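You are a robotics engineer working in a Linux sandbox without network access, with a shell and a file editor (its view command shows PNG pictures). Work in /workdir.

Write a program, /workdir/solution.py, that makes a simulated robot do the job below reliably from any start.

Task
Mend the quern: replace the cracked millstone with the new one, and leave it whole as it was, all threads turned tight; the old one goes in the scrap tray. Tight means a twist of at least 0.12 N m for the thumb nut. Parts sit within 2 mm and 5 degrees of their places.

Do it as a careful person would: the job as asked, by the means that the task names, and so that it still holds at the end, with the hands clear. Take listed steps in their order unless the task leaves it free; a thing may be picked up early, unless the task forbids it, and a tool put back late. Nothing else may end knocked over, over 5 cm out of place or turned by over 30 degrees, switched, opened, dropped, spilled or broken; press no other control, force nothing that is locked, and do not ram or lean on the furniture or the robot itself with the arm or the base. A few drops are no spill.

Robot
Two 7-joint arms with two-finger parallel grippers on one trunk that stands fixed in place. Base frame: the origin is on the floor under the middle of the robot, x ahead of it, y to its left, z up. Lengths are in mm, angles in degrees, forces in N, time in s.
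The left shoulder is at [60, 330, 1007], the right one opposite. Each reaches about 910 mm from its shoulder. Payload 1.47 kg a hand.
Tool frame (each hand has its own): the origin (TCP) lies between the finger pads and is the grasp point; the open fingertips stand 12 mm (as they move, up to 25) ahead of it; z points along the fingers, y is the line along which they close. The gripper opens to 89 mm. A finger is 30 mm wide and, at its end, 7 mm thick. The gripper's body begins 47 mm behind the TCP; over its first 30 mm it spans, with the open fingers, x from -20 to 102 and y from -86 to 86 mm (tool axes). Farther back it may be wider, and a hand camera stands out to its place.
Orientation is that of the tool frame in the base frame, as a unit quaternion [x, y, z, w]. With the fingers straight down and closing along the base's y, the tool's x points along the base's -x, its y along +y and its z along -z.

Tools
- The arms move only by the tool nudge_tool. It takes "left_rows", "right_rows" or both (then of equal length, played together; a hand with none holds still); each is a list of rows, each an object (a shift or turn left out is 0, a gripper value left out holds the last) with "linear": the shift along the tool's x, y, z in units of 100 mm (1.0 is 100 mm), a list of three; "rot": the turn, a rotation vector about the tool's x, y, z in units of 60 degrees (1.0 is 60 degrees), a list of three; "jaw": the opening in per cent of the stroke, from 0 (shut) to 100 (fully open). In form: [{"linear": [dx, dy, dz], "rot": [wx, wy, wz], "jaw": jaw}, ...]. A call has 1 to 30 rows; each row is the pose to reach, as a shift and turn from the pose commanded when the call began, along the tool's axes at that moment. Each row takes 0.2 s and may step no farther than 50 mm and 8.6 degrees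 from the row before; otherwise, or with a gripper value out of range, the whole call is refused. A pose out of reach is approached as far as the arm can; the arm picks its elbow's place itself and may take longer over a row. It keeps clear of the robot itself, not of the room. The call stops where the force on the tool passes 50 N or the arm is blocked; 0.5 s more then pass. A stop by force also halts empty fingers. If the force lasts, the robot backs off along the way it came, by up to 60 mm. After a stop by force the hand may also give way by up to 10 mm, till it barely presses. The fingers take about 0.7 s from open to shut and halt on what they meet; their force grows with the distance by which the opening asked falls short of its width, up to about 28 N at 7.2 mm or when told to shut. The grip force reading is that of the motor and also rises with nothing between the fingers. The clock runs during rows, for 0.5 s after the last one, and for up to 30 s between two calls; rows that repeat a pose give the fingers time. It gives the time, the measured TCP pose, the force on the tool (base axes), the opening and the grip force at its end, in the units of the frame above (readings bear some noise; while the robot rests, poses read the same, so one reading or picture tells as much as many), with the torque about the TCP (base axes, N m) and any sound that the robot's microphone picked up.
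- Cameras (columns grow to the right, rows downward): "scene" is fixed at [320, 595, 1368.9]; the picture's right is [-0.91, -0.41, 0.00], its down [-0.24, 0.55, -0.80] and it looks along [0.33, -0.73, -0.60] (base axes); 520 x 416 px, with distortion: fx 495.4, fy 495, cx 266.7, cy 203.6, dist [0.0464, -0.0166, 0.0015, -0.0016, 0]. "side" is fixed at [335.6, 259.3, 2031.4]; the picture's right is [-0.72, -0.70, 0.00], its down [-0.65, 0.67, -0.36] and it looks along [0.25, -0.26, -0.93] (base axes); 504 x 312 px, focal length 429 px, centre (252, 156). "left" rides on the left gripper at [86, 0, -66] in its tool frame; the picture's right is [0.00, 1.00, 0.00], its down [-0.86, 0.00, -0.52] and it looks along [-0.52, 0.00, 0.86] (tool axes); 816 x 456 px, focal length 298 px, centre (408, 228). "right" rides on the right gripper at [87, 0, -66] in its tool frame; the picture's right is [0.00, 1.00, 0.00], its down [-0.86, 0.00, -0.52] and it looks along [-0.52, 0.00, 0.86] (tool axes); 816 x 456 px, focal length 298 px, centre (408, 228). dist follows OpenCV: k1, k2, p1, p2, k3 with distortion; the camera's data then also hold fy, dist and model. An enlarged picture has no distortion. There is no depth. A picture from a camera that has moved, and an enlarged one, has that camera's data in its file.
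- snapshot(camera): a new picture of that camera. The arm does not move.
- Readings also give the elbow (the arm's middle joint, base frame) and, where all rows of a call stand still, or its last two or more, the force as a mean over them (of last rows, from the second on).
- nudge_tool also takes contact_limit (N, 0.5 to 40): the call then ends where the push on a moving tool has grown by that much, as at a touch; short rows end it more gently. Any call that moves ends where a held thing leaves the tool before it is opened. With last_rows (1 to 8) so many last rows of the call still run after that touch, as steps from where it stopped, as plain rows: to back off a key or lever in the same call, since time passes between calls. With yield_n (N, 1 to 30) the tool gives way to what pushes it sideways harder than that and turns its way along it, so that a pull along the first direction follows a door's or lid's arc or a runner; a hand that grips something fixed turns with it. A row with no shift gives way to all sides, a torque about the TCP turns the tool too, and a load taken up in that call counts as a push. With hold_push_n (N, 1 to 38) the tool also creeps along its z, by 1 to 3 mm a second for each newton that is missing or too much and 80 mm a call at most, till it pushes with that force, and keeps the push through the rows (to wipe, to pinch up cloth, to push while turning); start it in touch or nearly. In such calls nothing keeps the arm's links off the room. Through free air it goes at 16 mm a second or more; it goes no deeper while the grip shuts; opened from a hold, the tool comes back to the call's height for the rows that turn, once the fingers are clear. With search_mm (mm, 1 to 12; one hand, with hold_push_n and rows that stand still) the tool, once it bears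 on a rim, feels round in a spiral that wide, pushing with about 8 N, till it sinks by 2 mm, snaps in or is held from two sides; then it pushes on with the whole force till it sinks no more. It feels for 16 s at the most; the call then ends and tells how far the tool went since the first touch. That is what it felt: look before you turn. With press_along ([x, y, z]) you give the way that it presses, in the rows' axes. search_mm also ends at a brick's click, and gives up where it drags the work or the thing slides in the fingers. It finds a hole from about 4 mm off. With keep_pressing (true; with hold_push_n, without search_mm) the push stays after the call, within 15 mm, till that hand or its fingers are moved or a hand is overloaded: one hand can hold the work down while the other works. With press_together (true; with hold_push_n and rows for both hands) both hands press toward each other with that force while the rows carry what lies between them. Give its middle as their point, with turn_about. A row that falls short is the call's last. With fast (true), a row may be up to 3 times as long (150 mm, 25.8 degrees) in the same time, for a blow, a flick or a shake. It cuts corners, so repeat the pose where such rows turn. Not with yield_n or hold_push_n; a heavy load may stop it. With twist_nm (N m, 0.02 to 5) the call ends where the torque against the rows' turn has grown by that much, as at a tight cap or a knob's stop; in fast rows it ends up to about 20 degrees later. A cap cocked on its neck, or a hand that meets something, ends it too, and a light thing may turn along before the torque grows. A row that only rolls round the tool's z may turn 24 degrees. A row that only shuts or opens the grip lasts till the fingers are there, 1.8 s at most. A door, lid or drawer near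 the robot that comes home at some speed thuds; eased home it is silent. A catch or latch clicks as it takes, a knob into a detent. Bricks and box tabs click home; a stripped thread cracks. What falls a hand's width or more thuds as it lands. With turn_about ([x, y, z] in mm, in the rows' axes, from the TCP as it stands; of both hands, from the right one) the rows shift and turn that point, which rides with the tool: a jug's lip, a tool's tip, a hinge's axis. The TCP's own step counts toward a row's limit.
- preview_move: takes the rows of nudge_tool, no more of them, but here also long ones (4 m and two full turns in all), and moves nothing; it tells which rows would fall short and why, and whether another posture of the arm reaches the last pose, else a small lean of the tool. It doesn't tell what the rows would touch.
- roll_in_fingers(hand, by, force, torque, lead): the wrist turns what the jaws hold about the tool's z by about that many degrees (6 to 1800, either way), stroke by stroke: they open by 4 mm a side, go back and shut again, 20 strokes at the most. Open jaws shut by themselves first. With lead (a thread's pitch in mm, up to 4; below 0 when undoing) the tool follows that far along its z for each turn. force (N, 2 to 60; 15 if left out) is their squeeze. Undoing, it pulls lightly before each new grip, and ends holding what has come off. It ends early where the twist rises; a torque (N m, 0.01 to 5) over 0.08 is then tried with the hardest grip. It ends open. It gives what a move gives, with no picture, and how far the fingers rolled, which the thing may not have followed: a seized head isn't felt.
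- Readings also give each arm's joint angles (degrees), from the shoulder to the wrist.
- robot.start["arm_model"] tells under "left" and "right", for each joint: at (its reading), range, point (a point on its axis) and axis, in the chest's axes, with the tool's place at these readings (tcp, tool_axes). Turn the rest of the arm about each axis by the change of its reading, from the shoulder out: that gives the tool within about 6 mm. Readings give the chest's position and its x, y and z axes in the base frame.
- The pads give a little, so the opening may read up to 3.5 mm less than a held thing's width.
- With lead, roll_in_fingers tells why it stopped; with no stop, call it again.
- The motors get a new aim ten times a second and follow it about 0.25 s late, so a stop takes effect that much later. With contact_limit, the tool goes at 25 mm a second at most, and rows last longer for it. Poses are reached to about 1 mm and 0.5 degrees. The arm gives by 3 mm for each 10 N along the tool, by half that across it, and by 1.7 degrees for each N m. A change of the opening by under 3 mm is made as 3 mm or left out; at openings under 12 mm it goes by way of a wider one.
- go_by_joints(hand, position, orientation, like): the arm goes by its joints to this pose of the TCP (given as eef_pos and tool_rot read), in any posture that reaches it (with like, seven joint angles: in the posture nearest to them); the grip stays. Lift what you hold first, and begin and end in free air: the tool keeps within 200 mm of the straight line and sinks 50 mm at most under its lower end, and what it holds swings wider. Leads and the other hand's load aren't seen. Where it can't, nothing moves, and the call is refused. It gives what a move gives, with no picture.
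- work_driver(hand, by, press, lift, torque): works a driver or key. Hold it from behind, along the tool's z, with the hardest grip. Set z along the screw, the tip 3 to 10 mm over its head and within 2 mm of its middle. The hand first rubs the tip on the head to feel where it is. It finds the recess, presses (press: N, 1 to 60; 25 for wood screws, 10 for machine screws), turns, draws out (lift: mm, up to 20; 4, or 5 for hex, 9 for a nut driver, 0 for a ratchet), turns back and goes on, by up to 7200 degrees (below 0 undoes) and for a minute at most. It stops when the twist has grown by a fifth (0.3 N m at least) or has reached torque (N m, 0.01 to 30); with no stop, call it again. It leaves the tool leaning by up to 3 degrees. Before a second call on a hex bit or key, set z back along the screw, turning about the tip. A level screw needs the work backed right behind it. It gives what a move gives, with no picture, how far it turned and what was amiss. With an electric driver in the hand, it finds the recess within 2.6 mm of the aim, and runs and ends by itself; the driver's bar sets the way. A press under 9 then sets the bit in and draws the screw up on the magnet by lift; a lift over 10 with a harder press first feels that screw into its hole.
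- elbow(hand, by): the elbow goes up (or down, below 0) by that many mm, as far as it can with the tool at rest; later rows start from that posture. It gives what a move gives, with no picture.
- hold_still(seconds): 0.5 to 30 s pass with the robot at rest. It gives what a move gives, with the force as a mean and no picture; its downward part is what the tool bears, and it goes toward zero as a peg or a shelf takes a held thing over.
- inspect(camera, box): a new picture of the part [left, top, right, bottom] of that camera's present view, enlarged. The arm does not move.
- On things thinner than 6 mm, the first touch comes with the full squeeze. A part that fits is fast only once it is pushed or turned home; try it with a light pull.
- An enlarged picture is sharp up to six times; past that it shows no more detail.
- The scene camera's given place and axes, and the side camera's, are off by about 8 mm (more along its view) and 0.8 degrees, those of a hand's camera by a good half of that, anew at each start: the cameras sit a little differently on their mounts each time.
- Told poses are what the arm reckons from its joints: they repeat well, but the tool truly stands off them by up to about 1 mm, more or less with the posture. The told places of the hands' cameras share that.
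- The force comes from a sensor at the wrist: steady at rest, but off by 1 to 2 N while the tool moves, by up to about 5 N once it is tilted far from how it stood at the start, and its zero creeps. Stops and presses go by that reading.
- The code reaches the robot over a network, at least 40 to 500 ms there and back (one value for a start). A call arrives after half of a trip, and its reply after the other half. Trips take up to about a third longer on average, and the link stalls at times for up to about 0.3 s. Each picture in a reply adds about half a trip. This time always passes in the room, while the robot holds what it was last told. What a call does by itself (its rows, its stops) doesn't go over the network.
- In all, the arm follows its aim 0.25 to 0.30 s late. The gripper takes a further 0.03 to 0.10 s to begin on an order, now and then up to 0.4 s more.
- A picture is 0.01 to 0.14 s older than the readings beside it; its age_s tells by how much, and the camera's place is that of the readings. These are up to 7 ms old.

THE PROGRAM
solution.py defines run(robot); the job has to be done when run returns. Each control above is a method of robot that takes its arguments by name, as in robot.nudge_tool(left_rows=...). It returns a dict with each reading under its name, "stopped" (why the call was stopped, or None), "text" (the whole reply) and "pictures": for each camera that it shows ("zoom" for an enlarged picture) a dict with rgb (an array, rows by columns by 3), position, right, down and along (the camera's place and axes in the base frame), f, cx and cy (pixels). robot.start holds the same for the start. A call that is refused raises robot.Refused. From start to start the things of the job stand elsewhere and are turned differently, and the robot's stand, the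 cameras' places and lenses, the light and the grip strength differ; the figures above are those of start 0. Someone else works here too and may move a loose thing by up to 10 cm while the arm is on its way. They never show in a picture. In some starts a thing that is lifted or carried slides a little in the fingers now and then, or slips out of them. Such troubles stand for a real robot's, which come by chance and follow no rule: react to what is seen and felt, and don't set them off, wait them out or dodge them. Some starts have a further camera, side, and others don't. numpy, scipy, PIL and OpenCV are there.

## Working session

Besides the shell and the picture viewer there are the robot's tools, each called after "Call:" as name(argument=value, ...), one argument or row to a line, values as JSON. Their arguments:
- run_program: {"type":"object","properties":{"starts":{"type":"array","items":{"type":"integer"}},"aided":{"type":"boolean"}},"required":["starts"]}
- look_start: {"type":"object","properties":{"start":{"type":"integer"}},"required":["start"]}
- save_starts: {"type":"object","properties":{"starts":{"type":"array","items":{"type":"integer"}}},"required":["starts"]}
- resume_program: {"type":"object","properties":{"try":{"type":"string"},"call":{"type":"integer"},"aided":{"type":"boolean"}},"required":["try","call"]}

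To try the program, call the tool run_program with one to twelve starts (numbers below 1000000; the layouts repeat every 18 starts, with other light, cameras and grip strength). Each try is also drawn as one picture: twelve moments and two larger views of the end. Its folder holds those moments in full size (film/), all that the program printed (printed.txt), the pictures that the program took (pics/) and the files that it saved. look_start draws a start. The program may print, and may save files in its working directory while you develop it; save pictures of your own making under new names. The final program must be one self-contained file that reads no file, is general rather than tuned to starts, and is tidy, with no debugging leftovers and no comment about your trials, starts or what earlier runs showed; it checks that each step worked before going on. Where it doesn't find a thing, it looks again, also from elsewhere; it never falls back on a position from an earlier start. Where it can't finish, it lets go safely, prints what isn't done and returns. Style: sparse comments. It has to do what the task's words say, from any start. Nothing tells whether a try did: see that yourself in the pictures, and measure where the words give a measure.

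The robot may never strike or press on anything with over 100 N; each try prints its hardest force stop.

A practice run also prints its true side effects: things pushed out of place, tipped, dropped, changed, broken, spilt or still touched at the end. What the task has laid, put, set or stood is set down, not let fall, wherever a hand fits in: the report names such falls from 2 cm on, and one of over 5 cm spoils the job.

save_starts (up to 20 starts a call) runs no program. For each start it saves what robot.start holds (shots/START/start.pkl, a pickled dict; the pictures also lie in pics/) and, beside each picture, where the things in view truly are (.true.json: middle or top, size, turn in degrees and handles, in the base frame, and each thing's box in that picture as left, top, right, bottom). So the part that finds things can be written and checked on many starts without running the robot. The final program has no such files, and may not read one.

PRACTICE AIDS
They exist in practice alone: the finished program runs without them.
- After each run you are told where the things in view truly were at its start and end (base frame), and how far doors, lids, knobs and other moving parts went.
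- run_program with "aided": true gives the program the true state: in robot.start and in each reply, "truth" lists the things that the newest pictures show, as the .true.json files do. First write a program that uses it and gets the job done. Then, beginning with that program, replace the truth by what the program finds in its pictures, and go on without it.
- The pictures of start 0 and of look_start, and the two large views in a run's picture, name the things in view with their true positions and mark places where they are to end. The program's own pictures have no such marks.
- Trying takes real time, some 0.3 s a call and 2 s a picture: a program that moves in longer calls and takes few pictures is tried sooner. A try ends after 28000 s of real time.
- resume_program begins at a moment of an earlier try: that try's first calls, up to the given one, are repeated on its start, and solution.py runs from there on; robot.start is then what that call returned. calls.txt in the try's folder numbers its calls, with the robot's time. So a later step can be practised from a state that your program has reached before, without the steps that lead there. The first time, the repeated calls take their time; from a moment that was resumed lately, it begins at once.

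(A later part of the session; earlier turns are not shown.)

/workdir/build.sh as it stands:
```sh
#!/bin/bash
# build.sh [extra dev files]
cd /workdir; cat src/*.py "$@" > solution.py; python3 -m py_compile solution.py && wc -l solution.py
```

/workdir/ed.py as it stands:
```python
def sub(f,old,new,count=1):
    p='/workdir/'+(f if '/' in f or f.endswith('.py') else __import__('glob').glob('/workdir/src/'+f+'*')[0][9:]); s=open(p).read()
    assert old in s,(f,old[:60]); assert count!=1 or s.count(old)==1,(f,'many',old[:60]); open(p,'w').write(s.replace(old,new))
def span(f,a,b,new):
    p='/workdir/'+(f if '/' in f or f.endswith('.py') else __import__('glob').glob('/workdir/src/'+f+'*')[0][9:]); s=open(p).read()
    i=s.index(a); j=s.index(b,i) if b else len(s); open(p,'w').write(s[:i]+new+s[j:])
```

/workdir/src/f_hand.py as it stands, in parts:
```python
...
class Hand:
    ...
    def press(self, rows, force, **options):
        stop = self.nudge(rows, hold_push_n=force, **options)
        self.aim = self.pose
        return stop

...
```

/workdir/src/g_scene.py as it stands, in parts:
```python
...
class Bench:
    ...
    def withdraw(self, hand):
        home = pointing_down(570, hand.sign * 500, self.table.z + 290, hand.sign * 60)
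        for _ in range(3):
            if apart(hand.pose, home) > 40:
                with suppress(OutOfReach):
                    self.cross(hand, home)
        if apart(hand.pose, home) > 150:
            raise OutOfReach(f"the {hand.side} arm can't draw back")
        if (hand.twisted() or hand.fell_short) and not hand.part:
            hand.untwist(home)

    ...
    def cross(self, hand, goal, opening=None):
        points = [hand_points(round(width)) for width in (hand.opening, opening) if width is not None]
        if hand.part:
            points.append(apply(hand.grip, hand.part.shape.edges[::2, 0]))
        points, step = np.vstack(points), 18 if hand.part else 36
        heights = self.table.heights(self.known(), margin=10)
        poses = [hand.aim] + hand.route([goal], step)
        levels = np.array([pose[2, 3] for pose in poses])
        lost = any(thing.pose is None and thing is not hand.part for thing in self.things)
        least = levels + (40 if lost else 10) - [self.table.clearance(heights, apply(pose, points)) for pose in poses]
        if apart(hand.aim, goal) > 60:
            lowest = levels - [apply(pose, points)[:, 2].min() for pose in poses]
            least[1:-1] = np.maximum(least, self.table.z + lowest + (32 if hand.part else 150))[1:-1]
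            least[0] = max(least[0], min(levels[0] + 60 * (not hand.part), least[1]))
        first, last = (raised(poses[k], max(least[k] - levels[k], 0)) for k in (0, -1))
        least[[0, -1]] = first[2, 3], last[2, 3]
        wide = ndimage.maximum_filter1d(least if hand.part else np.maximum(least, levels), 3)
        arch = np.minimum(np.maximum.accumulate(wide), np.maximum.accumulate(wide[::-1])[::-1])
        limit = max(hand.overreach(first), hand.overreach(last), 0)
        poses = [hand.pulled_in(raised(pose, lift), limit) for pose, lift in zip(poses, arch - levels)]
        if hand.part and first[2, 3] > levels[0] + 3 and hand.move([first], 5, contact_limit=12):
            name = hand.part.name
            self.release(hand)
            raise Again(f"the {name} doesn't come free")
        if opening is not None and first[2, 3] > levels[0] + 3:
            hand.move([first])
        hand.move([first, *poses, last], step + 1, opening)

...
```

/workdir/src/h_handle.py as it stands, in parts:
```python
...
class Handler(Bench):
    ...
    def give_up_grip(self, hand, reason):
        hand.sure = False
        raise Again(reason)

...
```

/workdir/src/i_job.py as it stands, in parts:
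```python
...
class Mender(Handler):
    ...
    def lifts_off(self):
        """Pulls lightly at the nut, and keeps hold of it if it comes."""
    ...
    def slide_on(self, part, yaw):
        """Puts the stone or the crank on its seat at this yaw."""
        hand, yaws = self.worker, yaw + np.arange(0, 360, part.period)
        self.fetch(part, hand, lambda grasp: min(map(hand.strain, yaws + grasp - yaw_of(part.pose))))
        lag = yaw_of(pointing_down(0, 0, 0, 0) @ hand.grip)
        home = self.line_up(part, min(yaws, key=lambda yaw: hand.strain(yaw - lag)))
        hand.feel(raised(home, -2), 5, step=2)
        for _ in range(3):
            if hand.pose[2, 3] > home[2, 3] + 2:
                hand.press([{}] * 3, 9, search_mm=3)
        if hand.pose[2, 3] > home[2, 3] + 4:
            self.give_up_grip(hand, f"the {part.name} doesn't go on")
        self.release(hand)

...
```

Call:
run_program(
  starts=[18,19,20,24,26,31,50,34],
  aided=true,
)

```text
start 18: the program ran to its end; ended at 1317 s after 397 calls; force stops 0; side effects: none; picture: runs/018_start18/film.png
truly, at the start (base frame, mm): spice quern middle [602.0, -42.0, 794.0], turned -123.0 degrees; new millstone middle [625.0, 224.0, 764.0], turned -32.0 degrees; quern crank middle [590.0, -60.0, 851.0], turned -123.0 degrees; thumb nut middle [602.0, -42.0, 851.0], turned -123.0 degrees; cracked millstone middle [602.0, -42.0, 822.0], turned -123.0 degrees; quern scrap top [669.0, -261.0, 744.0], turned -86.0 degrees; cherry jar middle [590.0, -440.0, 777.0], turned -103.0 degrees; scrap tray middle [669.0, -261.0, 753.0], turned -86.0 degrees
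truly, at the end (base frame, mm): spice quern middle [602.0, -42.0, 794.0], turned -122.0 degrees; new millstone middle [602.0, -42.0, 822.0], turned 56.0 degrees; quern crank middle [589.0, -59.0, 851.0], turned -125.0 degrees; thumb nut middle [602.0, -42.0, 851.0], turned -76.0 degrees; cracked millstone middle [670.0, -259.0, 760.0], turned -131.0 degrees; quern scrap top [669.0, -261.0, 744.0], turned -86.0 degrees; cherry jar middle [590.0, -440.0, 777.0], turned -103.0 degrees; scrap tray middle [669.0, -261.0, 753.0], turned -86.0 degrees
DROP thumb nut (591.1 -80.3 882.5 y-69.6 t0.3)
Trying again: the thumb nut slipped out of the fingers.
Done: take off the thumb nut.
Done: take off the crank.
DROP cracked stone (659.9 -227.4 784.5 y-122.3 t1.3)
Trying again: the cracked stone slipped out of the fingers.
Done: put the cracked stone in the scrap tray.
Trying again: the new stone doesn't go on.
DROP new stone (601.7 -41.7 858.9 y-127.3 t0.3)
Trying again: the new stone slipped out of the fingers.
Done: fit the new stone.
DROP crank (559.2 -244.1 772.7 y-123.7 t0.1)
Trying again: the crank slipped out of the fingers.
Done: fit the crank.
DROP thumb nut (567.9 -155.9 794.0 y39.8 t0.4)
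Trying again: the thumb nut slipped out of the fingers.
Done: screw the thumb nut tight.
Done: see that the cracked stone is still in the tray.

start 19: the program ran to its end; ended at 850 s after 215 calls; force stops 0; side effects: none; picture: runs/018_start19/film.png
truly, at the start (base frame, mm): spice quern middle [573.0, 54.0, 794.0], turned -69.0 degrees; new millstone middle [576.0, 294.0, 764.0], turned -165.0 degrees; quern crank middle [581.0, 33.0, 851.0], turned -69.0 degrees; thumb nut middle [573.0, 54.0, 851.0], turned -69.0 degrees; cracked millstone middle [573.0, 54.0, 822.0], turned -69.0 degrees; quern scrap top [580.0, -135.0, 744.0], turned -97.0 degrees; scrap tray middle [580.0, -135.0, 753.0], turned -97.0 degrees; cherry jar middle [540.0, -340.0, 777.0], turned -103.0 degrees
truly, at the end (base frame, mm): spice quern middle [573.0, 54.0, 794.0], turned -69.0 degrees; new millstone middle [574.0, 54.0, 822.0], turned 110.0 degrees; quern crank middle [581.0, 34.0, 851.0], turned -69.0 degrees; thumb nut middle [573.0, 54.0, 851.0], turned 103.0 degrees; cracked millstone middle [586.0, -142.0, 760.0], turned -70.0 degrees; quern scrap top [580.0, -135.0, 744.0], turned -97.0 degrees; cherry jar middle [540.0, -340.0, 777.0], turned -103.0 degrees; quern parts board middle [633.0, 286.0, 744.0], turned -102.0 degrees; scrap tray middle [580.0, -135.0, 753.0], turned -97.0 degrees
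Done: take off the thumb nut.
Done: take off the crank.
DROP cracked stone (580.5 -135.0 758.0 y-69.3 t0.6)
Done: put the cracked stone in the scrap tray.
DROP new stone (575.5 261.4 772.1 y3.9 t0.2)
Trying again: the new stone slipped out of the fingers.
Done: fit the new stone.
Done: fit the crank.
Done: screw the thumb nut tight.
Done: see that the cracked stone is still in the tray.

start 20: the program ran to its end; ended at 1283 s after 401 calls; force stops 0; side effects: none; picture: runs/018_start20/film.png
truly, at the start (base frame, mm): spice quern middle [685.0, -100.0, 794.0], turned -68.0 degrees; new millstone middle [589.0, 202.0, 764.0], turned -102.0 degrees; quern crank middle [693.0, -120.0, 851.0], turned -68.0 degrees; thumb nut middle [685.0, -100.0, 851.0], turned -68.0 degrees; cracked millstone middle [685.0, -100.0, 822.0], turned -68.0 degrees; quern scrap top [623.0, -291.0, 744.0], turned -102.0 degrees; scrap tray middle [623.0, -291.0, 753.0], turned -102.0 degrees; quern parts board middle [663.0, 125.0, 744.0], turned -84.0 degrees; cherry jar middle [540.0, -490.0, 777.0], turned -103.0 degrees
truly, at the end (base frame, mm): spice quern middle [685.0, -100.0, 794.0], turned -68.0 degrees; new millstone middle [685.0, -101.0, 822.0], turned -68.0 degrees; quern crank middle [693.0, -121.0, 851.0], turned -68.0 degrees; thumb nut middle [685.0, -100.0, 851.0], turned 57.0 degrees; cracked millstone middle [625.0, -288.0, 760.0], turned -83.0 degrees; quern scrap top [623.0, -291.0, 744.0], turned -102.0 degrees; cherry jar middle [540.0, -490.0, 777.0], turned -103.0 degrees; scrap tray middle [623.0, -291.0, 753.0], turned -102.0 degrees
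Done: take off the thumb nut.
DROP crank (685.2 -101.2 860.0 y-68.1 t0.3)
Trying again: the crank slipped out of the fingers.
Done: take off the crank.
DROP cracked stone (627.8 -275.5 785.5 y96.6 t0.6)
Trying again: the cracked stone slipped out of the fingers.
Done: put the cracked stone in the scrap tray.
DROP new stone (585.4 184.7 827.3 y78.2 t0.1)
Trying again: the new stone slipped out of the fingers.
Trying again: the new stone isn't where it was.
Done: fit the new stone.
Done: fit the crank.
DROP thumb nut (564.2 -140.3 772.7 y15.7 t0.0)
Trying again: the thumb nut slipped out of the fingers.
DROP thumb nut (528.6 -147.9 776.9 y-96.1 t136.3)
Trying again: the thumb nut slipped out of the fingers.
Done: screw the thumb nut tight.
Done: see that the cracked stone is still in the tray.

start 24: the program ran to its end; ended at 1215 s after 345 calls; force stops 0; side effects: none; picture: runs/018_start24/film.png
truly, at the start (base frame, mm): spice quern middle [632.0, -99.0, 794.0], turned -108.0 degrees; new millstone middle [566.0, 136.0, 764.0], turned -76.0 degrees; quern crank middle [626.0, -119.0, 851.0], turned -108.0 degrees; thumb nut middle [632.0, -99.0, 851.0], turned -108.0 degrees; cracked millstone middle [632.0, -99.0, 822.0], turned -108.0 degrees; quern scrap top [556.0, -294.0, 744.0], turned -62.0 degrees; quern parts board middle [568.0, 114.0, 744.0], turned -94.0 degrees; scrap tray middle [556.0, -294.0, 753.0], turned -62.0 degrees; cherry jar middle [490.0, -490.0, 777.0], turned -103.0 degrees; quern leaflet middle [847.0, -82.0, 873.0], turned -85.0 degrees
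truly, at the end (base frame, mm): spice quern middle [632.0, -99.0, 794.0], turned -108.0 degrees; new millstone middle [633.0, -98.0, 822.0], turned -109.0 degrees; quern crank middle [626.0, -118.0, 851.0], turned -109.0 degrees; thumb nut middle [632.0, -99.0, 851.0], turned 129.0 degrees; cracked millstone middle [548.0, -299.0, 760.0], turned 178.0 degrees; quern scrap top [546.0, -302.0, 744.0], turned -56.0 degrees; cherry jar middle [490.0, -490.0, 777.0], turned -103.0 degrees; scrap tray middle [546.0, -302.0, 753.0], turned -56.0 degrees; quern parts board middle [568.0, 114.0, 744.0], turned -94.0 degrees
Done: take off the thumb nut.
DROP crank (619.1 -93.0 859.6 y-108.0 t0.6)
Trying again: the crank slipped out of the fingers.
Done: take off the crank.
DROP cracked stone (614.2 -145.8 859.5 y-107.6 t0.8)
Trying again: the cracked stone slipped out of the fingers.
Trying again: the scrap tray isn't where it was.
Done: put the cracked stone in the scrap tray.
DROP new stone (611.4 -23.1 859.1 y25.1 t0.1)
Trying again: the new stone slipped out of the fingers.
Done: fit the new stone.
Trying again: the crank isn't where it was.
Done: fit the crank.
Done: screw the thumb nut tight.
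Done: see that the cracked stone is still in the tray.

start 26: the program ran to its end; ended at 1125 s after 348 calls; force stops 0; side effects: none; picture: runs/018_start26/film.png
truly, at the start (base frame, mm): spice quern middle [520.0, 13.0, 794.0], turned -109.0 degrees; new millstone middle [497.0, 180.0, 764.0], turned -134.0 degrees; quern crank middle [513.0, -8.0, 851.0], turned -109.0 degrees; thumb nut middle [520.0, 13.0, 851.0], turned -109.0 degrees; cracked millstone middle [520.0, 13.0, 822.0], turned -109.0 degrees; quern scrap top [577.0, -205.0, 744.0], turned -110.0 degrees; quern parts board middle [516.0, 242.0, 744.0], turned -74.0 degrees; scrap tray middle [577.0, -205.0, 753.0], turned -110.0 degrees; cherry jar middle [490.0, -390.0, 777.0], turned -103.0 degrees; quern leaflet middle [791.0, 10.0, 873.0], turned -94.0 degrees
truly, at the end (base frame, mm): spice quern middle [520.0, 13.0, 794.0], turned -109.0 degrees; new millstone middle [520.0, 13.0, 822.0], turned -109.0 degrees; quern crank middle [514.0, -8.0, 851.0], turned -108.0 degrees; thumb nut middle [520.0, 13.0, 851.0], turned -106.0 degrees; cracked millstone middle [579.0, -199.0, 760.0], turned -127.0 degrees; quern scrap top [577.0, -205.0, 744.0], turned -110.0 degrees; cherry jar middle [490.0, -390.0, 777.0], turned -103.0 degrees; quern parts board middle [516.0, 243.0, 744.0], turned -74.0 degrees; scrap tray middle [577.0, -205.0, 753.0], turned -110.0 degrees
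Done: take off the thumb nut.
Done: take off the crank.
DROP cracked stone (579.7 -200.4 758.3 y-129.1 t1.0)
Done: put the cracked stone in the scrap tray.
DROP new stone (499.1 179.6 772.2 y46.1 t1.0)
Trying again: the new stone slipped out of the fingers.
Done: fit the new stone.
DROP crank (521.3 13.0 860.2 y-109.1 t0.3)
Trying again: the crank slipped out of the fingers.
Done: fit the crank.
DROP thumb nut (477.3 -154.5 794.7 y3.1 t0.3)
Trying again: the thumb nut slipped out of the fingers.
DROP thumb nut (502.6 -57.5 882.6 y97.1 t0.3)
Trying again: the thumb nut slipped out of the fingers.
Done: screw the thumb nut tight.
Done: see that the cracked stone is still in the tray.

start 31: the program ran to its end; ended at 1384 s after 371 calls; force stops 0; side effects: quern stone on the floor; picture: runs/018_start31/film.png
truly, at the start (base frame, mm): spice quern middle [622.0, -107.0, 794.0], turned -96.0 degrees; new millstone middle [623.0, 175.0, 764.0], turned 179.0 degrees; quern crank middle [619.0, -128.0, 851.0], turned -96.0 degrees; thumb nut middle [622.0, -107.0, 851.0], turned -96.0 degrees; cracked millstone middle [622.0, -107.0, 822.0], turned -96.0 degrees; quern scrap top [561.0, -296.0, 744.0], turned -77.0 degrees; quern parts board middle [610.0, 152.0, 744.0], turned -58.0 degrees; scrap tray middle [561.0, -296.0, 753.0], turned -77.0 degrees; cherry jar middle [540.0, -490.0, 777.0], turned -103.0 degrees
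truly, at the end (base frame, mm): 
DROP thumb nut (531.5 -163.6 833.1 y-57.9 t0.3)
Trying again: the thumb nut slipped out of the fingers.
Done: take off the thumb nut.
Done: take off the crank.
DROP cracked stone (602.6 -170.0 816.0 y-96.3 t1.1)
Trying again: the cracked stone slipped out of the fingers.
Trying again: the scrap tray isn't where it was.
Done: put the cracked stone in the scrap tray.
Trying again: the new stone isn't where it was.
DROP new stone (533.7 -142.4 815.0 y129.4 t0.1)
Trying again: the new stone slipped out of the fingers.
Stopped: the new stone can't be found. Not done: fit the new stone; fit the crank; screw the thumb nut tight; see that the cracked stone is still in the tray.

start 50: the program ran to its end; ended at 1141 s after 348 calls; force stops 0; side effects: none; picture: runs/018_start50/film.png
truly, at the start (base frame, mm): spice quern middle [585.0, -54.0, 794.0], turned -73.0 degrees; new millstone middle [600.0, 156.0, 764.0], turned -175.0 degrees; quern crank middle [591.0, -74.0, 851.0], turned -73.0 degrees; thumb nut middle [585.0, -54.0, 851.0], turned -73.0 degrees; cracked millstone middle [585.0, -54.0, 822.0], turned -73.0 degrees; quern scrap top [614.0, -255.0, 744.0], turned -77.0 degrees; scrap tray middle [614.0, -255.0, 753.0], turned -77.0 degrees; cherry jar middle [540.0, -440.0, 777.0], turned -103.0 degrees
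truly, at the end (base frame, mm): spice quern middle [585.0, -54.0, 794.0], turned -73.0 degrees; new millstone middle [584.0, -53.0, 822.0], turned 105.0 degrees; quern crank middle [591.0, -74.0, 851.0], turned -73.0 degrees; thumb nut middle [585.0, -54.0, 851.0], turned 152.0 degrees; cracked millstone middle [614.0, -253.0, 760.0], turned -73.0 degrees; quern scrap top [613.0, -255.0, 744.0], turned -77.0 degrees; cherry jar middle [540.0, -440.0, 777.0], turned -103.0 degrees; scrap tray middle [613.0, -255.0, 753.0], turned -77.0 degrees; quern parts board middle [600.0, 218.0, 744.0], turned -52.0 degrees
Done: take off the thumb nut.
Done: take off the crank.
DROP cracked stone (612.2 -237.4 785.0 y-73.3 t0.4)
Trying again: the cracked stone slipped out of the fingers.
Done: put the cracked stone in the scrap tray.
Done: fit the new stone.
DROP crank (584.9 -53.5 860.3 y-73.8 t0.0)
Trying again: the crank slipped out of the fingers.
Done: fit the crank.
Trying again: the thumb nut slipped out of the fingers.
DROP thumb nut (535.9 -185.8 854.1 y115.9 t178.7)
Trying again: the thumb nut slipped out of the fingers.
DROP thumb nut (515.9 -207.7 799.2 y179.2 t145.3)
Trying again: the thumb nut slipped out of the fingers.
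Done: screw the thumb nut tight.
Done: see that the cracked stone is still in the tray.

start 34: the program ran to its end; ended at 1340 s after 397 calls; force stops 0; side effects: none; picture: runs/018_start34/film.png
truly, at the start (base frame, mm): spice quern middle [585.0, -43.0, 794.0], turned -87.0 degrees; new millstone middle [552.0, 116.0, 764.0], turned 166.0 degrees; quern crank middle [587.0, -65.0, 851.0], turned -87.0 degrees; thumb nut middle [585.0, -43.0, 851.0], turned -87.0 degrees; cracked millstone middle [585.0, -43.0, 822.0], turned -87.0 degrees; quern scrap top [526.0, -214.0, 744.0], turned -88.0 degrees; quern parts board middle [563.0, 169.0, 744.0], turned -66.0 degrees; scrap tray middle [526.0, -214.0, 753.0], turned -88.0 degrees; cherry jar middle [490.0, -440.0, 777.0], turned -103.0 degrees
truly, at the end (base frame, mm): spice quern middle [585.0, -43.0, 794.0], turned -87.0 degrees; new millstone middle [585.0, -43.0, 822.0], turned 92.0 degrees; quern crank middle [585.0, -65.0, 851.0], turned -89.0 degrees; thumb nut middle [585.0, -43.0, 851.0], turned 106.0 degrees; cracked millstone middle [527.0, -210.0, 760.0], turned -84.0 degrees; quern scrap top [527.0, -212.0, 744.0], turned -88.0 degrees; cherry jar middle [490.0, -440.0, 777.0], turned -103.0 degrees; scrap tray middle [527.0, -212.0, 753.0], turned -88.0 degrees; quern parts board middle [563.0, 169.0, 744.0], turned -66.0 degrees
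DROP thumb nut (590.4 -56.1 883.0 y-65.9 t0.3)
Trying again: the thumb nut slipped out of the fingers.
Done: take off the thumb nut.
Done: take off the crank.
DROP cracked stone (538.2 -168.1 784.5 y-85.7 t0.7)
Trying again: the cracked stone slipped out of the fingers.
Done: put the cracked stone in the scrap tray.
DROP new stone (550.6 115.4 772.6 y166.1 t0.4)
Trying again: the new stone slipped out of the fingers.
Done: fit the new stone.
DROP crank (554.6 -19.7 859.1 y-87.5 t0.4)
Trying again: the crank slipped out of the fingers.
Done: fit the crank.
DROP thumb nut (616.1 -132.3 834.0 y-159.8 t0.1)
Trying again: the thumb nut slipped out of the fingers.
Done: screw the thumb nut tight.
Done: see that the cracked stone is still in the tray.
```

```bash
cd /workdir && ./build.sh
```

```text
1562 solution.py
```

```bash
cd /workdir && n=$(grep -n "doesn't go on" runs/018_start18/log.txt | head -1 | cut -d: -f1); sed -n "$((n-42)),$((n+3))p" runs/018_start18/log.txt | grep -v "look(\|travel\|stop:\|measure_grip(\|confirm(" | sed 's/ t180.0//g; s/(right, /(R /; s/contact_limit/cl/; s/ j\[.*//' | cut -c1-200; for s in 18 34; do echo == $s; awk '/STEP fit_new/{p=1} p' runs/018_start$s/log.txt | grep -A2 "confirm(view[0-9]*, \(crank\|new stone\))\|DROP" | grep "confirm ->\|DROP" | cut -c1-150 | tail -8; done
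```

```text
 843.7 #241      plan_grasp(left, new stone, True, <lambda>) -> [(624.9 222.9 774.5 y42.8), 58]  
 847.9 #242       move(left, [(624.9 222.9 814.5 y42.8) of 13], 37, 72) -> False at (625.3 223.9 813.7 y43.1 t179.8) w72.0 F[0, 0, 0]
 847.9 #243       match [view55] (624.9 222.7 749.2 y147.9 t0.5) 0.76
 847.9 #243       confirm -> None (624.9 222.7 749.2 y147.9 t0.5) T[@848 [625.0, 224.0, 764.0] foot 748.0 y-32.0 t0]
 849.3 #244      move(left, [(624.9 222.6 814.3 y42.8)], 30.00, 72) -> False at (624.7 223.1 813.7 y43.1 t179.8) w72.0 F[0, 0, 0]
 852.9 #245       move(left, [(624.9 222.6 774.4 y42.8)], 3, None, cl=5) -> False at (624.8 223.2 773.8 y43.1 t179.8) w72.0 F[0, 0, 0]
 852.9 #245      feel(left, (624.9 222.6 774.4 y42.8), 5, step=3) -> 0.00 at (624.8 223.2 773.8 y43.1 t179.8) w72.0 F[0, 0, 0]
 852.9 #245      approach -> 58 
 854.7 #246     set_jaws(left, 0) -> None at (624.9 223.1 773.9 y43.1 t179.9) w56.0 F[0, 0, 0]
 854.7 #246     pick -> True 
 854.7 #246   line_up(new stone, -123.64)
 856.2 #247     move(left, [(624.9 222.7 788.0 y42.9)], 5, None, cl=12) -> False at (625.0 224.0 788.0 y43.1 t179.9) w56.0 F[0, 0, -2]
 861.7 #248     move(left, [(602.1 -42.0 884.7 y131.6 t179.5) of 19], 19, None) -> False at (601.4 -41.9 884.0 y131.3 t179.6) w56.0 F[0, 0, -2]
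 861.7 #249     match [view56] (602.1 -41.5 855.8 y-123.8 t0.0) 0.66
 861.7 #249     match [view56] (602.1 -41.4 855.4 y-123.5 t0.8) 0.72
 861.7 #249     match [view56] (602.1 -41.4 855.4 y-123.6 t0.8) 0.72
 861.7 #249     match [view56] (602.1 -41.4 855.4 y-123.5 t0.7) 0.72
 861.7 #249     match [view56] (598.6 -37.7 853.6 y-122.9 t15.1) 0.34
 861.7 #249     match [view56] (605.0 -44.0 854.3 y-125.0 t14.7) 0.32
 861.7 #249     match [view56] (601.8 -41.4 855.4 y-123.5 t0.0) 0.68
 861.7 #249     measure_grip -> None grip (0.3 0.0 -28.7 y105.1 t0.5) sure True part (601.8 -41.4 855.4 y-123.5 t0.0) T[@862 [602.0, -41.0, 871.0] foot 855.0 y56.0 t1]
 861.7 #249     match [view56] (601.9 -42.4 739.9 y-122.4 t0.1) 0.80
 861.7 #249     confirm -> None (601.9 -42.4 740.0 y-122.4 t0.0) T[@862 [602.0, -42.0, 794.0] foot 740.0 y-122.0 t0]
 863.3 #250    move(left, [(601.9 -42.7 881.7 y131.3 t179.5)], 4, None) -> False at (602.1 -42.4 881.3 y131.3 t179.6) w56.0 F[0, 0, -2]
 863.3 #250    line_up -> (601.9 -42.7 834.7 y131.3 t179.5) 
 868.9 #251    move(left, [(601.9 -42.7 832.7 y131.3 t179.5)], 2, None, cl=5) -> True at (601.8 -42.3 840.7 y131.4 t179.6) w56.0 F[0, 0, 0]
 870.4 #252    move(left, [(601.9 -42.7 832.7 y131.3 t179.5)], 2, None, cl=5) -> True at (601.8 -42.2 840.7 y131.4 t179.6) w56.0 F[0, 0, 0]
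 870.4 #252   feel(left, (601.9 -42.7 832.7 y131.3 t179.5), 5, step=2) -> 8.02 at (601.8 -42.2 840.7 y131.4 t179.6) w56.0 F[0, 0, 0]
 887.6 #253   press(left, [row of 3], 9, search_mm=3) ->  at (601.3 -43.0 840.0 y127.8 t179.2) w56.0 F[3, -1, 6]
 891.9 #254   press(left, [row of 3], 9, search_mm=3) -> stopped in row 3 (left hand): it sank and bears again, or is held from at (601.9 -43.0 839.5 y128.0 t179.6) w56.0 F[0, 0, 1]
 900.4 #255   press(left, [row of 3], 9, search_mm=3) -> stopped in row 3 (left hand): it sank and bears again, or is held from at (601.4 -41.7 839.1 y127.6 t179.5) w56.0 F[0, 0, 1]
 900.4 #255   !! Again the new stone doesn't go on 
 900.4 #255 mount(new stone, -123.64)
 900.4 #255  slide_on(new stone, -123.64)
 900.4 #255   fetch(new stone, left, <lambda>)
== 18
 982.7 #289    confirm -> None (602.1 -42.2 806.0 y56.2 t0.4) T[@983 [602.0, -42.0, 822.0] foot 806.0 y56.0 t0]
 984.9 #291    confirm -> None (602.1 -42.2 806.1 y56.2 t0.4) T[@985 [602.0, -42.0, 822.0] foot 806.0 y56.0 t0]
 990.6 #295       confirm -> None (559.2 -244.4 740.0 y-124.2 t0.0) T[@991 [547.0, -262.0, 761.0] foot 740.0 y-124.0 t0]
 999.4 #300     DROP crank (559.2 -244.1 772.7 y-123.7 t0.1)
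1036.4 #316    confirm -> None (602.3 -42.1 806.4 y56.2 t0.7) T[@1036 [602.0, -42.0, 822.0] foot 806.0 y56.0 t0]
1041.9 #320       confirm -> None (562.3 -241.7 740.0 y-125.2 t0.0) T[@1042 [549.0, -259.0, 761.0] foot 740.0 y-125.0 t0]
1070.5 #334    confirm -> None (601.5 -41.8 829.3 y-124.2 t0.1) T[@1070 [589.0, -59.0, 851.0] foot 829.0 y-124.0 t1]
1085.7 #343    DROP thumb nut (567.9 -155.9 794.0 y39.8 t0.4)
== 34
 702.2 #207    confirm -> None (584.4 -44.3 806.7 y92.1 t0.2) T[@702 [585.0, -44.0, 822.0] foot 806.0 y92.0 t0]
 710.9 #211       confirm -> None (474.7 46.1 740.0 y-86.9 t0.0) T[@711 [477.0, 25.0, 761.0] foot 740.0 y-87.0 t0]
 724.0 #216     DROP crank (554.6 -19.7 859.1 y-87.5 t0.4)
 787.7 #232    confirm -> None (584.3 -43.8 806.8 y92.2 t0.2) T[@788 [585.0, -44.0, 822.0] foot 806.0 y92.0 t0]
 797.4 #236       confirm -> None (537.0 36.6 757.1 y-87.8 t89.7) T[@797 [519.0, 15.0, 753.0] foot 730.0 y-176.0 t90]
 859.6 #258       confirm -> None (588.7 -380.3 740.0 y29.5 t0.0) T[@860 [608.0, -369.0, 761.0] foot 740.0 y29.0 t0]
 894.6 #274    confirm -> None (584.1 -44.9 831.6 y-88.6 t0.3) T[@895 [585.0, -65.0, 851.0] foot 829.0 y-89.0 t1]
 958.9 #299    DROP thumb nut (616.1 -132.3 834.0 y-159.8 t0.1)
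```

```bash
cd /workdir && python3 - <<'E'
from ed import *
span('i','''        for _ in range(3):
            if hand.pose[2, 3] > home[2, 3] + 2:''','''            self.give_up_grip(hand, f"the {part.name} doesn't go on")''','''        near = home[2, 3] + (10 if part is self.new else 2)    # a stone that binds settles once it is let go
        for _ in range(3):
            if hand.pose[2, 3] > near:
                hand.press([{}] * 3, 9, search_mm=3)
        if hand.pose[2, 3] > near + 2:
''')
E
for s in 20 24 31; do n=$(grep -n "\(stone\|crank\) isn't where" runs/018_start$s/log.txt | head -1 | cut -d: -f1); echo == $s; sed -n "$((n-60)),$((n+45))p" runs/018_start$s/log.txt | grep "recognise\|!!\|DROP\|confirm ->\|plan_grasp" | sed 's/ t180.0//g; s/(right, /(R /; s/\[\[shape.*of [0-9]\]//' | cut -c1-190; done; for d in runs/016_* runs/018_*; do echo $d $(grep -c "lifts_off()" $d/log.txt) $(grep "lifts_off ->" $d/log.txt | sed 's/.*-> //' | tr '\n' ' ') press $(grep -c "search_mm" $d/log.txt) $(grep "feel(.*step=2)" $d/log.txt | sed 's/.*) -> \([0-9.]*\) at.*/\1/' | tr '\n' ' '); done
```

```text
== 20
 766.7 #215   recognise([view53, view54], new stone, [592.5, 187.5, 731.9], , 740.92) -> [(589.2 182.9 748.4 y79.1 t0.1), 0.79]  cpu 5.2
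 766.7 #216      plan_grasp(left, new stone, True, None) -> [(589.2 182.9 773.6 y64.1), 58]  
 775.8 #218       confirm -> None (589.6 183.3 748.4 y78.4 t0.1) T[@776 [590.0, 183.0, 764.0] foot 748.0 y-101.0 t0]
 802.8 #230      plan_grasp(R new stone, True, <lambda>) -> [(536.2 -35.5 766.1 y-70.8), 58]  
 808.0 #232       !! Again the new stone isn't where it was 
 830.1 #243   recognise([view61, view62], new stone, [442.5, -52.5, 741.9], , 740.92) -> [(444.1 -47.4 740.3 y-100.7 t0.4), 0.74]  cpu 4.4
 830.1 #244      plan_grasp(R new stone, True, <lambda>) -> [(444.1 -47.4 766.1 y-145.7), 58]  
 837.5 #246       confirm -> None (444.5 -47.2 740.9 y-101.0 t0.0) T[@838 [444.0, -46.0, 756.0] foot 740.0 y-101.0 t0]
== 24
 914.4 #258     confirm -> None (632.4 -97.5 740.4 y-108.1 t0.0) T[@914 [632.0, -99.0, 794.0] foot 740.0 y-108.0 t0]
 927.7 #265    confirm -> None (632.1 -97.3 740.4 y-108.1 t0.0) T[@928 [632.0, -99.0, 794.0] foot 740.0 y-108.0 t0]
 927.7 #265    confirm -> None (632.4 -97.0 806.4 y72.3 t0.3) T[@928 [633.0, -98.0, 822.0] foot 806.0 y-108.0 t0]
 929.9 #267    confirm -> None (632.2 -97.3 740.4 y-108.1 t0.0) T[@930 [632.0, -99.0, 794.0] foot 740.0 y-108.0 t0]
 929.9 #267    confirm -> None (632.4 -97.1 806.3 y72.2 t0.3) T[@930 [633.0, -98.0, 822.0] foot 806.0 y-108.0 t0]
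 929.9 #268      plan_grasp(R crank, True, <lambda>) -> [(686.9 -233.6 766.4 y51.3), 33]  
 940.9 #272       !! Again the crank isn't where it was 
 970.8 #285   recognise([view76, view77], crank, [723.5, -273.0, 741.4], , 740.42) -> [(702.0 -256.9 741.2 y-36.0 t0.3), 0.76]  cpu 5.9
 979.8 #287    confirm -> None (632.9 -97.5 740.4 y-108.1 t0.0) T[@980 [632.0, -99.0, 794.0] foot 740.0 y-108.0 t0]
 979.8 #287    confirm -> None (633.0 -97.3 806.3 y71.7 t0.4) T[@980 [633.0, -98.0, 822.0] foot 806.0 y-108.0 t0]
 979.8 #288      plan_grasp(R crank, True, <lambda>) -> [(702.0 -256.9 766.4 y-36.0), 33]  
== 31
 762.5 #239  confirm -> None (559.7 -313.2 740.5 y-79.8 t0.0) T[@762 [559.0, -314.0, 753.0] foot 740.0 y-80.0 t0]
 762.5 #239  confirm -> None (559.9 -311.9 744.8 y-3.4 t0.5) T[@762 [559.0, -312.0, 760.0] foot 744.0 y-4.0 t0]
 765.9 #241      plan_grasp(left, new stone, True, None) -> [(623.4 175.5 773.3 y59.7), 58]  
 770.2 #243       confirm -> None (623.1 175.7 748.2 y-0.0 t0.1) T[@770 [623.0, 175.0, 764.0] foot 748.0 y179.0 t0]
 797.6 #255      plan_grasp(R new stone, True, <lambda>) -> [(506.0 -96.0 765.7 y-34.8), 58]  
 802.4 #257       !! Again the new stone isn't where it was 
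 823.4 #268   recognise([view69, view70], new stone, [472.5, -172.5, 755.5], , 740.52) -> [(470.5 -168.6 740.3 y161.3 t0.2), 0.68]  cpu 5.4
 823.4 #269      plan_grasp(R new stone, True, <lambda>) -> [(470.5 -168.6 765.7 y-48.7), 58]  
 832.9 #271       confirm -> None (470.5 -168.5 740.5 y161.4 t0.0) T[@833 [470.0, -168.0, 756.0] foot 740.0 y161.0 t0]
runs/016_start217 0 press 0
runs/016_start218 1 True press 0 0.00 0.00
runs/016_start220 0 press 1 2.64 9.92
runs/016_start222 0 press 1 2.74 0.00
runs/016_start224 1 True press 2 31.38 8.40
runs/016_start226 0 press 0 0.00 0.00
runs/016_start228 0 press 1 3.18 8.86
runs/016_start234 0 press 2 31.62 9.00
runs/018_start18 5 False False False False True press 5 8.02 31.63 9.78
runs/018_start19 1 True press 0 0.00 0.00
runs/018_start20 3 False False False press 1 32.43 0.00
runs/018_start24 0 press 0 2.06 0.00
runs/018_start26 0 press 2 33.63 9.80
runs/018_start31 1 True press 0
runs/018_start34 1 True press 0 3.15 0.00
runs/018_start50 1 True press 0 2.44 0.00
```

```bash
cd /workdir && cat build.sh && wc -l src/* && grep "surround_nut ->\|lifts_off\|roll(\|fingers rolled" runs/018_start18/log.txt | cut -c1-260 | head -40
```

```text
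#!/bin/bash
# build.sh [extra dev files]
cd /workdir; cat src/*.py "$@" > solution.py; python3 -m py_compile solution.py && wc -l solution.py
   98 src/a_geom.py
  107 src/b_shapes.py
  102 src/c_parts.py
  237 src/d_fit.py
  126 src/e_table.py
  167 src/f_hand.py
  281 src/g_scene.py
  201 src/h_handle.py
  244 src/i_job.py
 1563 total
 148.3 #52     surround_nut -> 0.59 
 221.0 #53        roll_in_fingers fingers rolled: -851.0
 221.0 #53    roll(right, -1800.00) ->  at (601.8 -42.1 876.2 y23.0 t179.4) w41.2 F[0, 0, 0] j[0, 38, 38, 87, -24, 63, -161] 
 232.2 #59     surround_nut -> 3.50 
 298.5 #60        roll_in_fingers fingers rolled: -850.0
 298.5 #60    roll(right, -1469.77) ->  at (601.6 -41.7 880.1 y22.8 t179.3) w41.6 F[0, 0, 0] j[0, 39, 39, 86, -26, 65, -159] 
 309.7 #66     surround_nut -> 6.36 
 362.5 #67        roll_in_fingers fingers rolled: -645.0
 362.5 #67    roll(right, -644.78) ->  at (601.7 -41.7 881.8 y-6.7 t179.6) w41.6 F[0, 0, 0] j[3, 37, 34, 86, -22, 64, -132] 
 372.7 #73     surround_nut -> 8.08 
 372.7 #73    lifts_off()
 376.9 #76     lifts_off -> False 
 411.8 #77        roll_in_fingers fingers rolled: -200.0
 411.8 #77    roll(right, -200.00) ->  at (602.0 -42.2 882.4 y-77.9 t179.7) w40.7 F[0, 0, 1] j[11, 34, 22, 87, -14, 62, -66] 
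 420.4 #83     surround_nut -> 8.07 
 420.4 #83    lifts_off()
 424.5 #86     lifts_off -> False 
 455.6 #87        roll_in_fingers fingers rolled: -200.0
 455.6 #87    roll(right, -200.00) ->  at (602.0 -42.6 882.4 y-82.3 t179.7) w41.6 F[0, 0, 1] j[12, 34, 21, 87, -13, 62, -62] 
 464.3 #93     surround_nut -> 7.85 
 464.3 #93    lifts_off()
 468.1 #96     lifts_off -> False 
 508.8 #97        roll_in_fingers fingers rolled: -217.0
 508.8 #97    roll(right, -216.81) ->  at (601.8 -42.1 881.8 y-62.7 t179.6) w42.4 F[0, 0, 1] j[9, 34, 25, 87, -16, 62, -80] 
 517.9 #103    surround_nut -> 7.81 
 517.9 #103   lifts_off()
 522.8 #106    lifts_off -> False 
 563.3 #107       roll_in_fingers fingers rolled: -227.0
 563.3 #107   roll(right, -227.30) ->  at (601.0 -40.8 882.1 y-52.4 t179.7) w41.6 F[0, 0, 1] j[8, 35, 26, 86, -17, 63, -89] 
 572.6 #113    surround_nut -> 7.84 
 572.6 #113   lifts_off()
 577.1 #115    lifts_off -> True 
1156.2 #377  surround_nut -> 7.00 
1220.1 #378     roll_in_fingers fingers rolled: 1050.0
1220.1 #378 roll(right, 1800, torque=0.20) ->  at (601.8 -42.7 875.0 y39.6 t179.2) w41.6 F[0, -1, 0] j[42, 34, -19, 87, 13, 61, 160] 
1232.9 #385  surround_nut -> 3.31 
1293.0 #386     roll_in_fingers fingers rolled: 819.0
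1293.0 #386 roll(right, 1800, torque=0.20) -> the twist at the wrist rose to the torque asked for at (602.1 -42.3 873.5 y101.8 t179.2) w42.0 F[0, 0, 0] j[35, 33, -9, 87, 5, 60, 104] 
1303.6 #392  surround_nut -> 0.71 
```

```bash
cd /workdir && ls src devsrc runs | tail -100; grep -n "def " src/h* src/i* src/g* | cut -c1-160
```

```text
010_start22
010_start29
010_start3
010_start8
011_start15
011_start22
011_start29
011_start3
011_start32
011_start41
012_start1
012_start13
012_start15
012_start17
012_start2
012_start22
012_start32
012_start6
013_start10
013_start11
013_start12
013_start3
013_start4
013_start5
013_start7
013_start9
014_start201
014_start203
014_start205
014_start206
014_start207
014_start209
014_start214
014_start216
015_start206
016_start217
016_start218
016_start220
016_start222
016_start224
016_start226
016_start228
016_start234
017_start217
018_start18
018_start19
018_start20
018_start24
018_start26
018_start31
018_start34
018_start50
f0_0
f0_2
f10_0
f10_2
f11_0
f11_2
f12_0
f12_2
f13_0
f13_2
f14_0
f14_2
f15_0
f15_2
f16_0
f17_0
f1_0
f1_1
f1_2
f2_0
f2_2
f3_0
f3_2
f4_0
f4_2
f5_0
f5_2
f6_0
f6_2
f7_0
f7_2
f8_0
f8_1
f8_2
f9_0
f9_2
f9_3

src:
a_geom.py
b_shapes.py
c_parts.py
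d_fit.py
e_table.py
f_hand.py
g_scene.py
h_handle.py
i_job.py
src/h_handle.py:3:def righting(axis, yaw, pitch):
src/h_handle.py:20:    def grasp_at(self, hand, part, heights, tool):
src/h_handle.py:32:    def grasps(self, hand, part, ready, wish):
src/h_handle.py:52:    def plan_grasp(self, hand, part, ready, wish):
src/h_handle.py:70:    def botch(self, tool, part, reason):
src/h_handle.py:76:    def approach(self, hand, part, ready=True, wish=None):
src/h_handle.py:97:    def pick(self, hand, part, ready=True, wish=None):
src/h_handle.py:108:    def take(self, hand, part, grip):
src/h_handle.py:115:    def resting(self, hand, spot, yaw, pitch):
src/h_handle.py:123:    def plan_rest(self, hand, spots, pitch, liked_yaw):
src/h_handle.py:140:    def free_spots(self, part, takers, toppled):
src/h_handle.py:162:    def set_down(self, hand, spot, yaw, pitch):
src/h_handle.py:173:    def put_aside(self, hand, taker):
src/h_handle.py:194:    def give_up_grip(self, hand, reason):
src/h_handle.py:198:    def held_well(self, hand):
src/i_job.py:6:    def fetch(self, part, taker, wish=None, hold=True):
src/i_job.py:24:    def pick_somehow(self, part, taker, wish):
src/i_job.py:40:    def surround_nut(self):
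src/i_job.py:46:    def lifts_off(self):
src/i_job.py:57:    def unscrew(self):
src/i_job.py:71:    def take_off_nut(self):
src/i_job.py:74:    def take_off_crank(self):
src/i_job.py:77:    def put_in_tray(self, hand):
src/i_job.py:78:        def spot():
src/i_job.py:89:    def in_tray(self):
src/i_job.py:93:    def scrap_old_stone(self):
src/i_job.py:106:    def line_up(self, part, yaw):
src/i_job.py:110:        def tool(height):
src/i_job.py:123:    def slide_on(self, part, yaw):
src/i_job.py:138:    def look_down_at(self, part):
src/i_job.py:143:    def mount(self, part, yaw):
src/i_job.py:160:    def fit_new_stone(self):
src/i_job.py:163:    def fit_crank(self):
src/i_job.py:168:    def start_nut(self):
src/i_job.py:185:    def screw_on_nut(self):
src/i_job.py:199:    def carry_out(self, step, part):
src/i_job.py:213:    def clear_off(self):
src/i_job.py:227:def run(robot):
src/g_scene.py:6:    def __init__(self, robot):
src/g_scene.py:21:    def worker(self):
src/g_scene.py:24:    def known(self, *left_out):
src/g_scene.py:27:    def screens(self, view, thing):
src/g_scene.py:31:    def place(self, thing, pose):
src/g_scene.py:42:    def threaded(self, pose):
src/g_scene.py:47:    def release(self, hand):
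src/g_scene.py:55:    def choose_worker(self, quern, part=None):
src/g_scene.py:57:        def trouble(hand):
src/g_scene.py:65:    def travel(self, hand, goal, opening=None):
src/g_scene.py:70:    def make_way(self, hand):
src/g_scene.py:73:    def go_near(self, hand, goal):
src/g_scene.py:77:    def withdraw(self, hand):
src/g_scene.py:88:    def get_ready(self, hand):
src/g_scene.py:93:    def cross(self, hand, goal, opening=None):
src/g_scene.py:123:    def get_bearings(self):
src/g_scene.py:140:    def circle(self, hand, pose):
src/g_scene.py:154:    def calibrate_on(self, guess):
src/g_scene.py:178:    def survey(self, attempt=0):
src/g_scene.py:194:    def ceiling(self, cells):
src/g_scene.py:197:    def find(self, *things):
src/g_scene.py:215:    def examine(self, thing, point, attempt=0):
src/g_scene.py:235:    def possible(self, thing, pose):
src/g_scene.py:240:    def confirm(self, view, thing):
src/g_scene.py:257:    def confirm_quern(self, hand):
src/g_scene.py:264:    def measure_grip(self, view):
```

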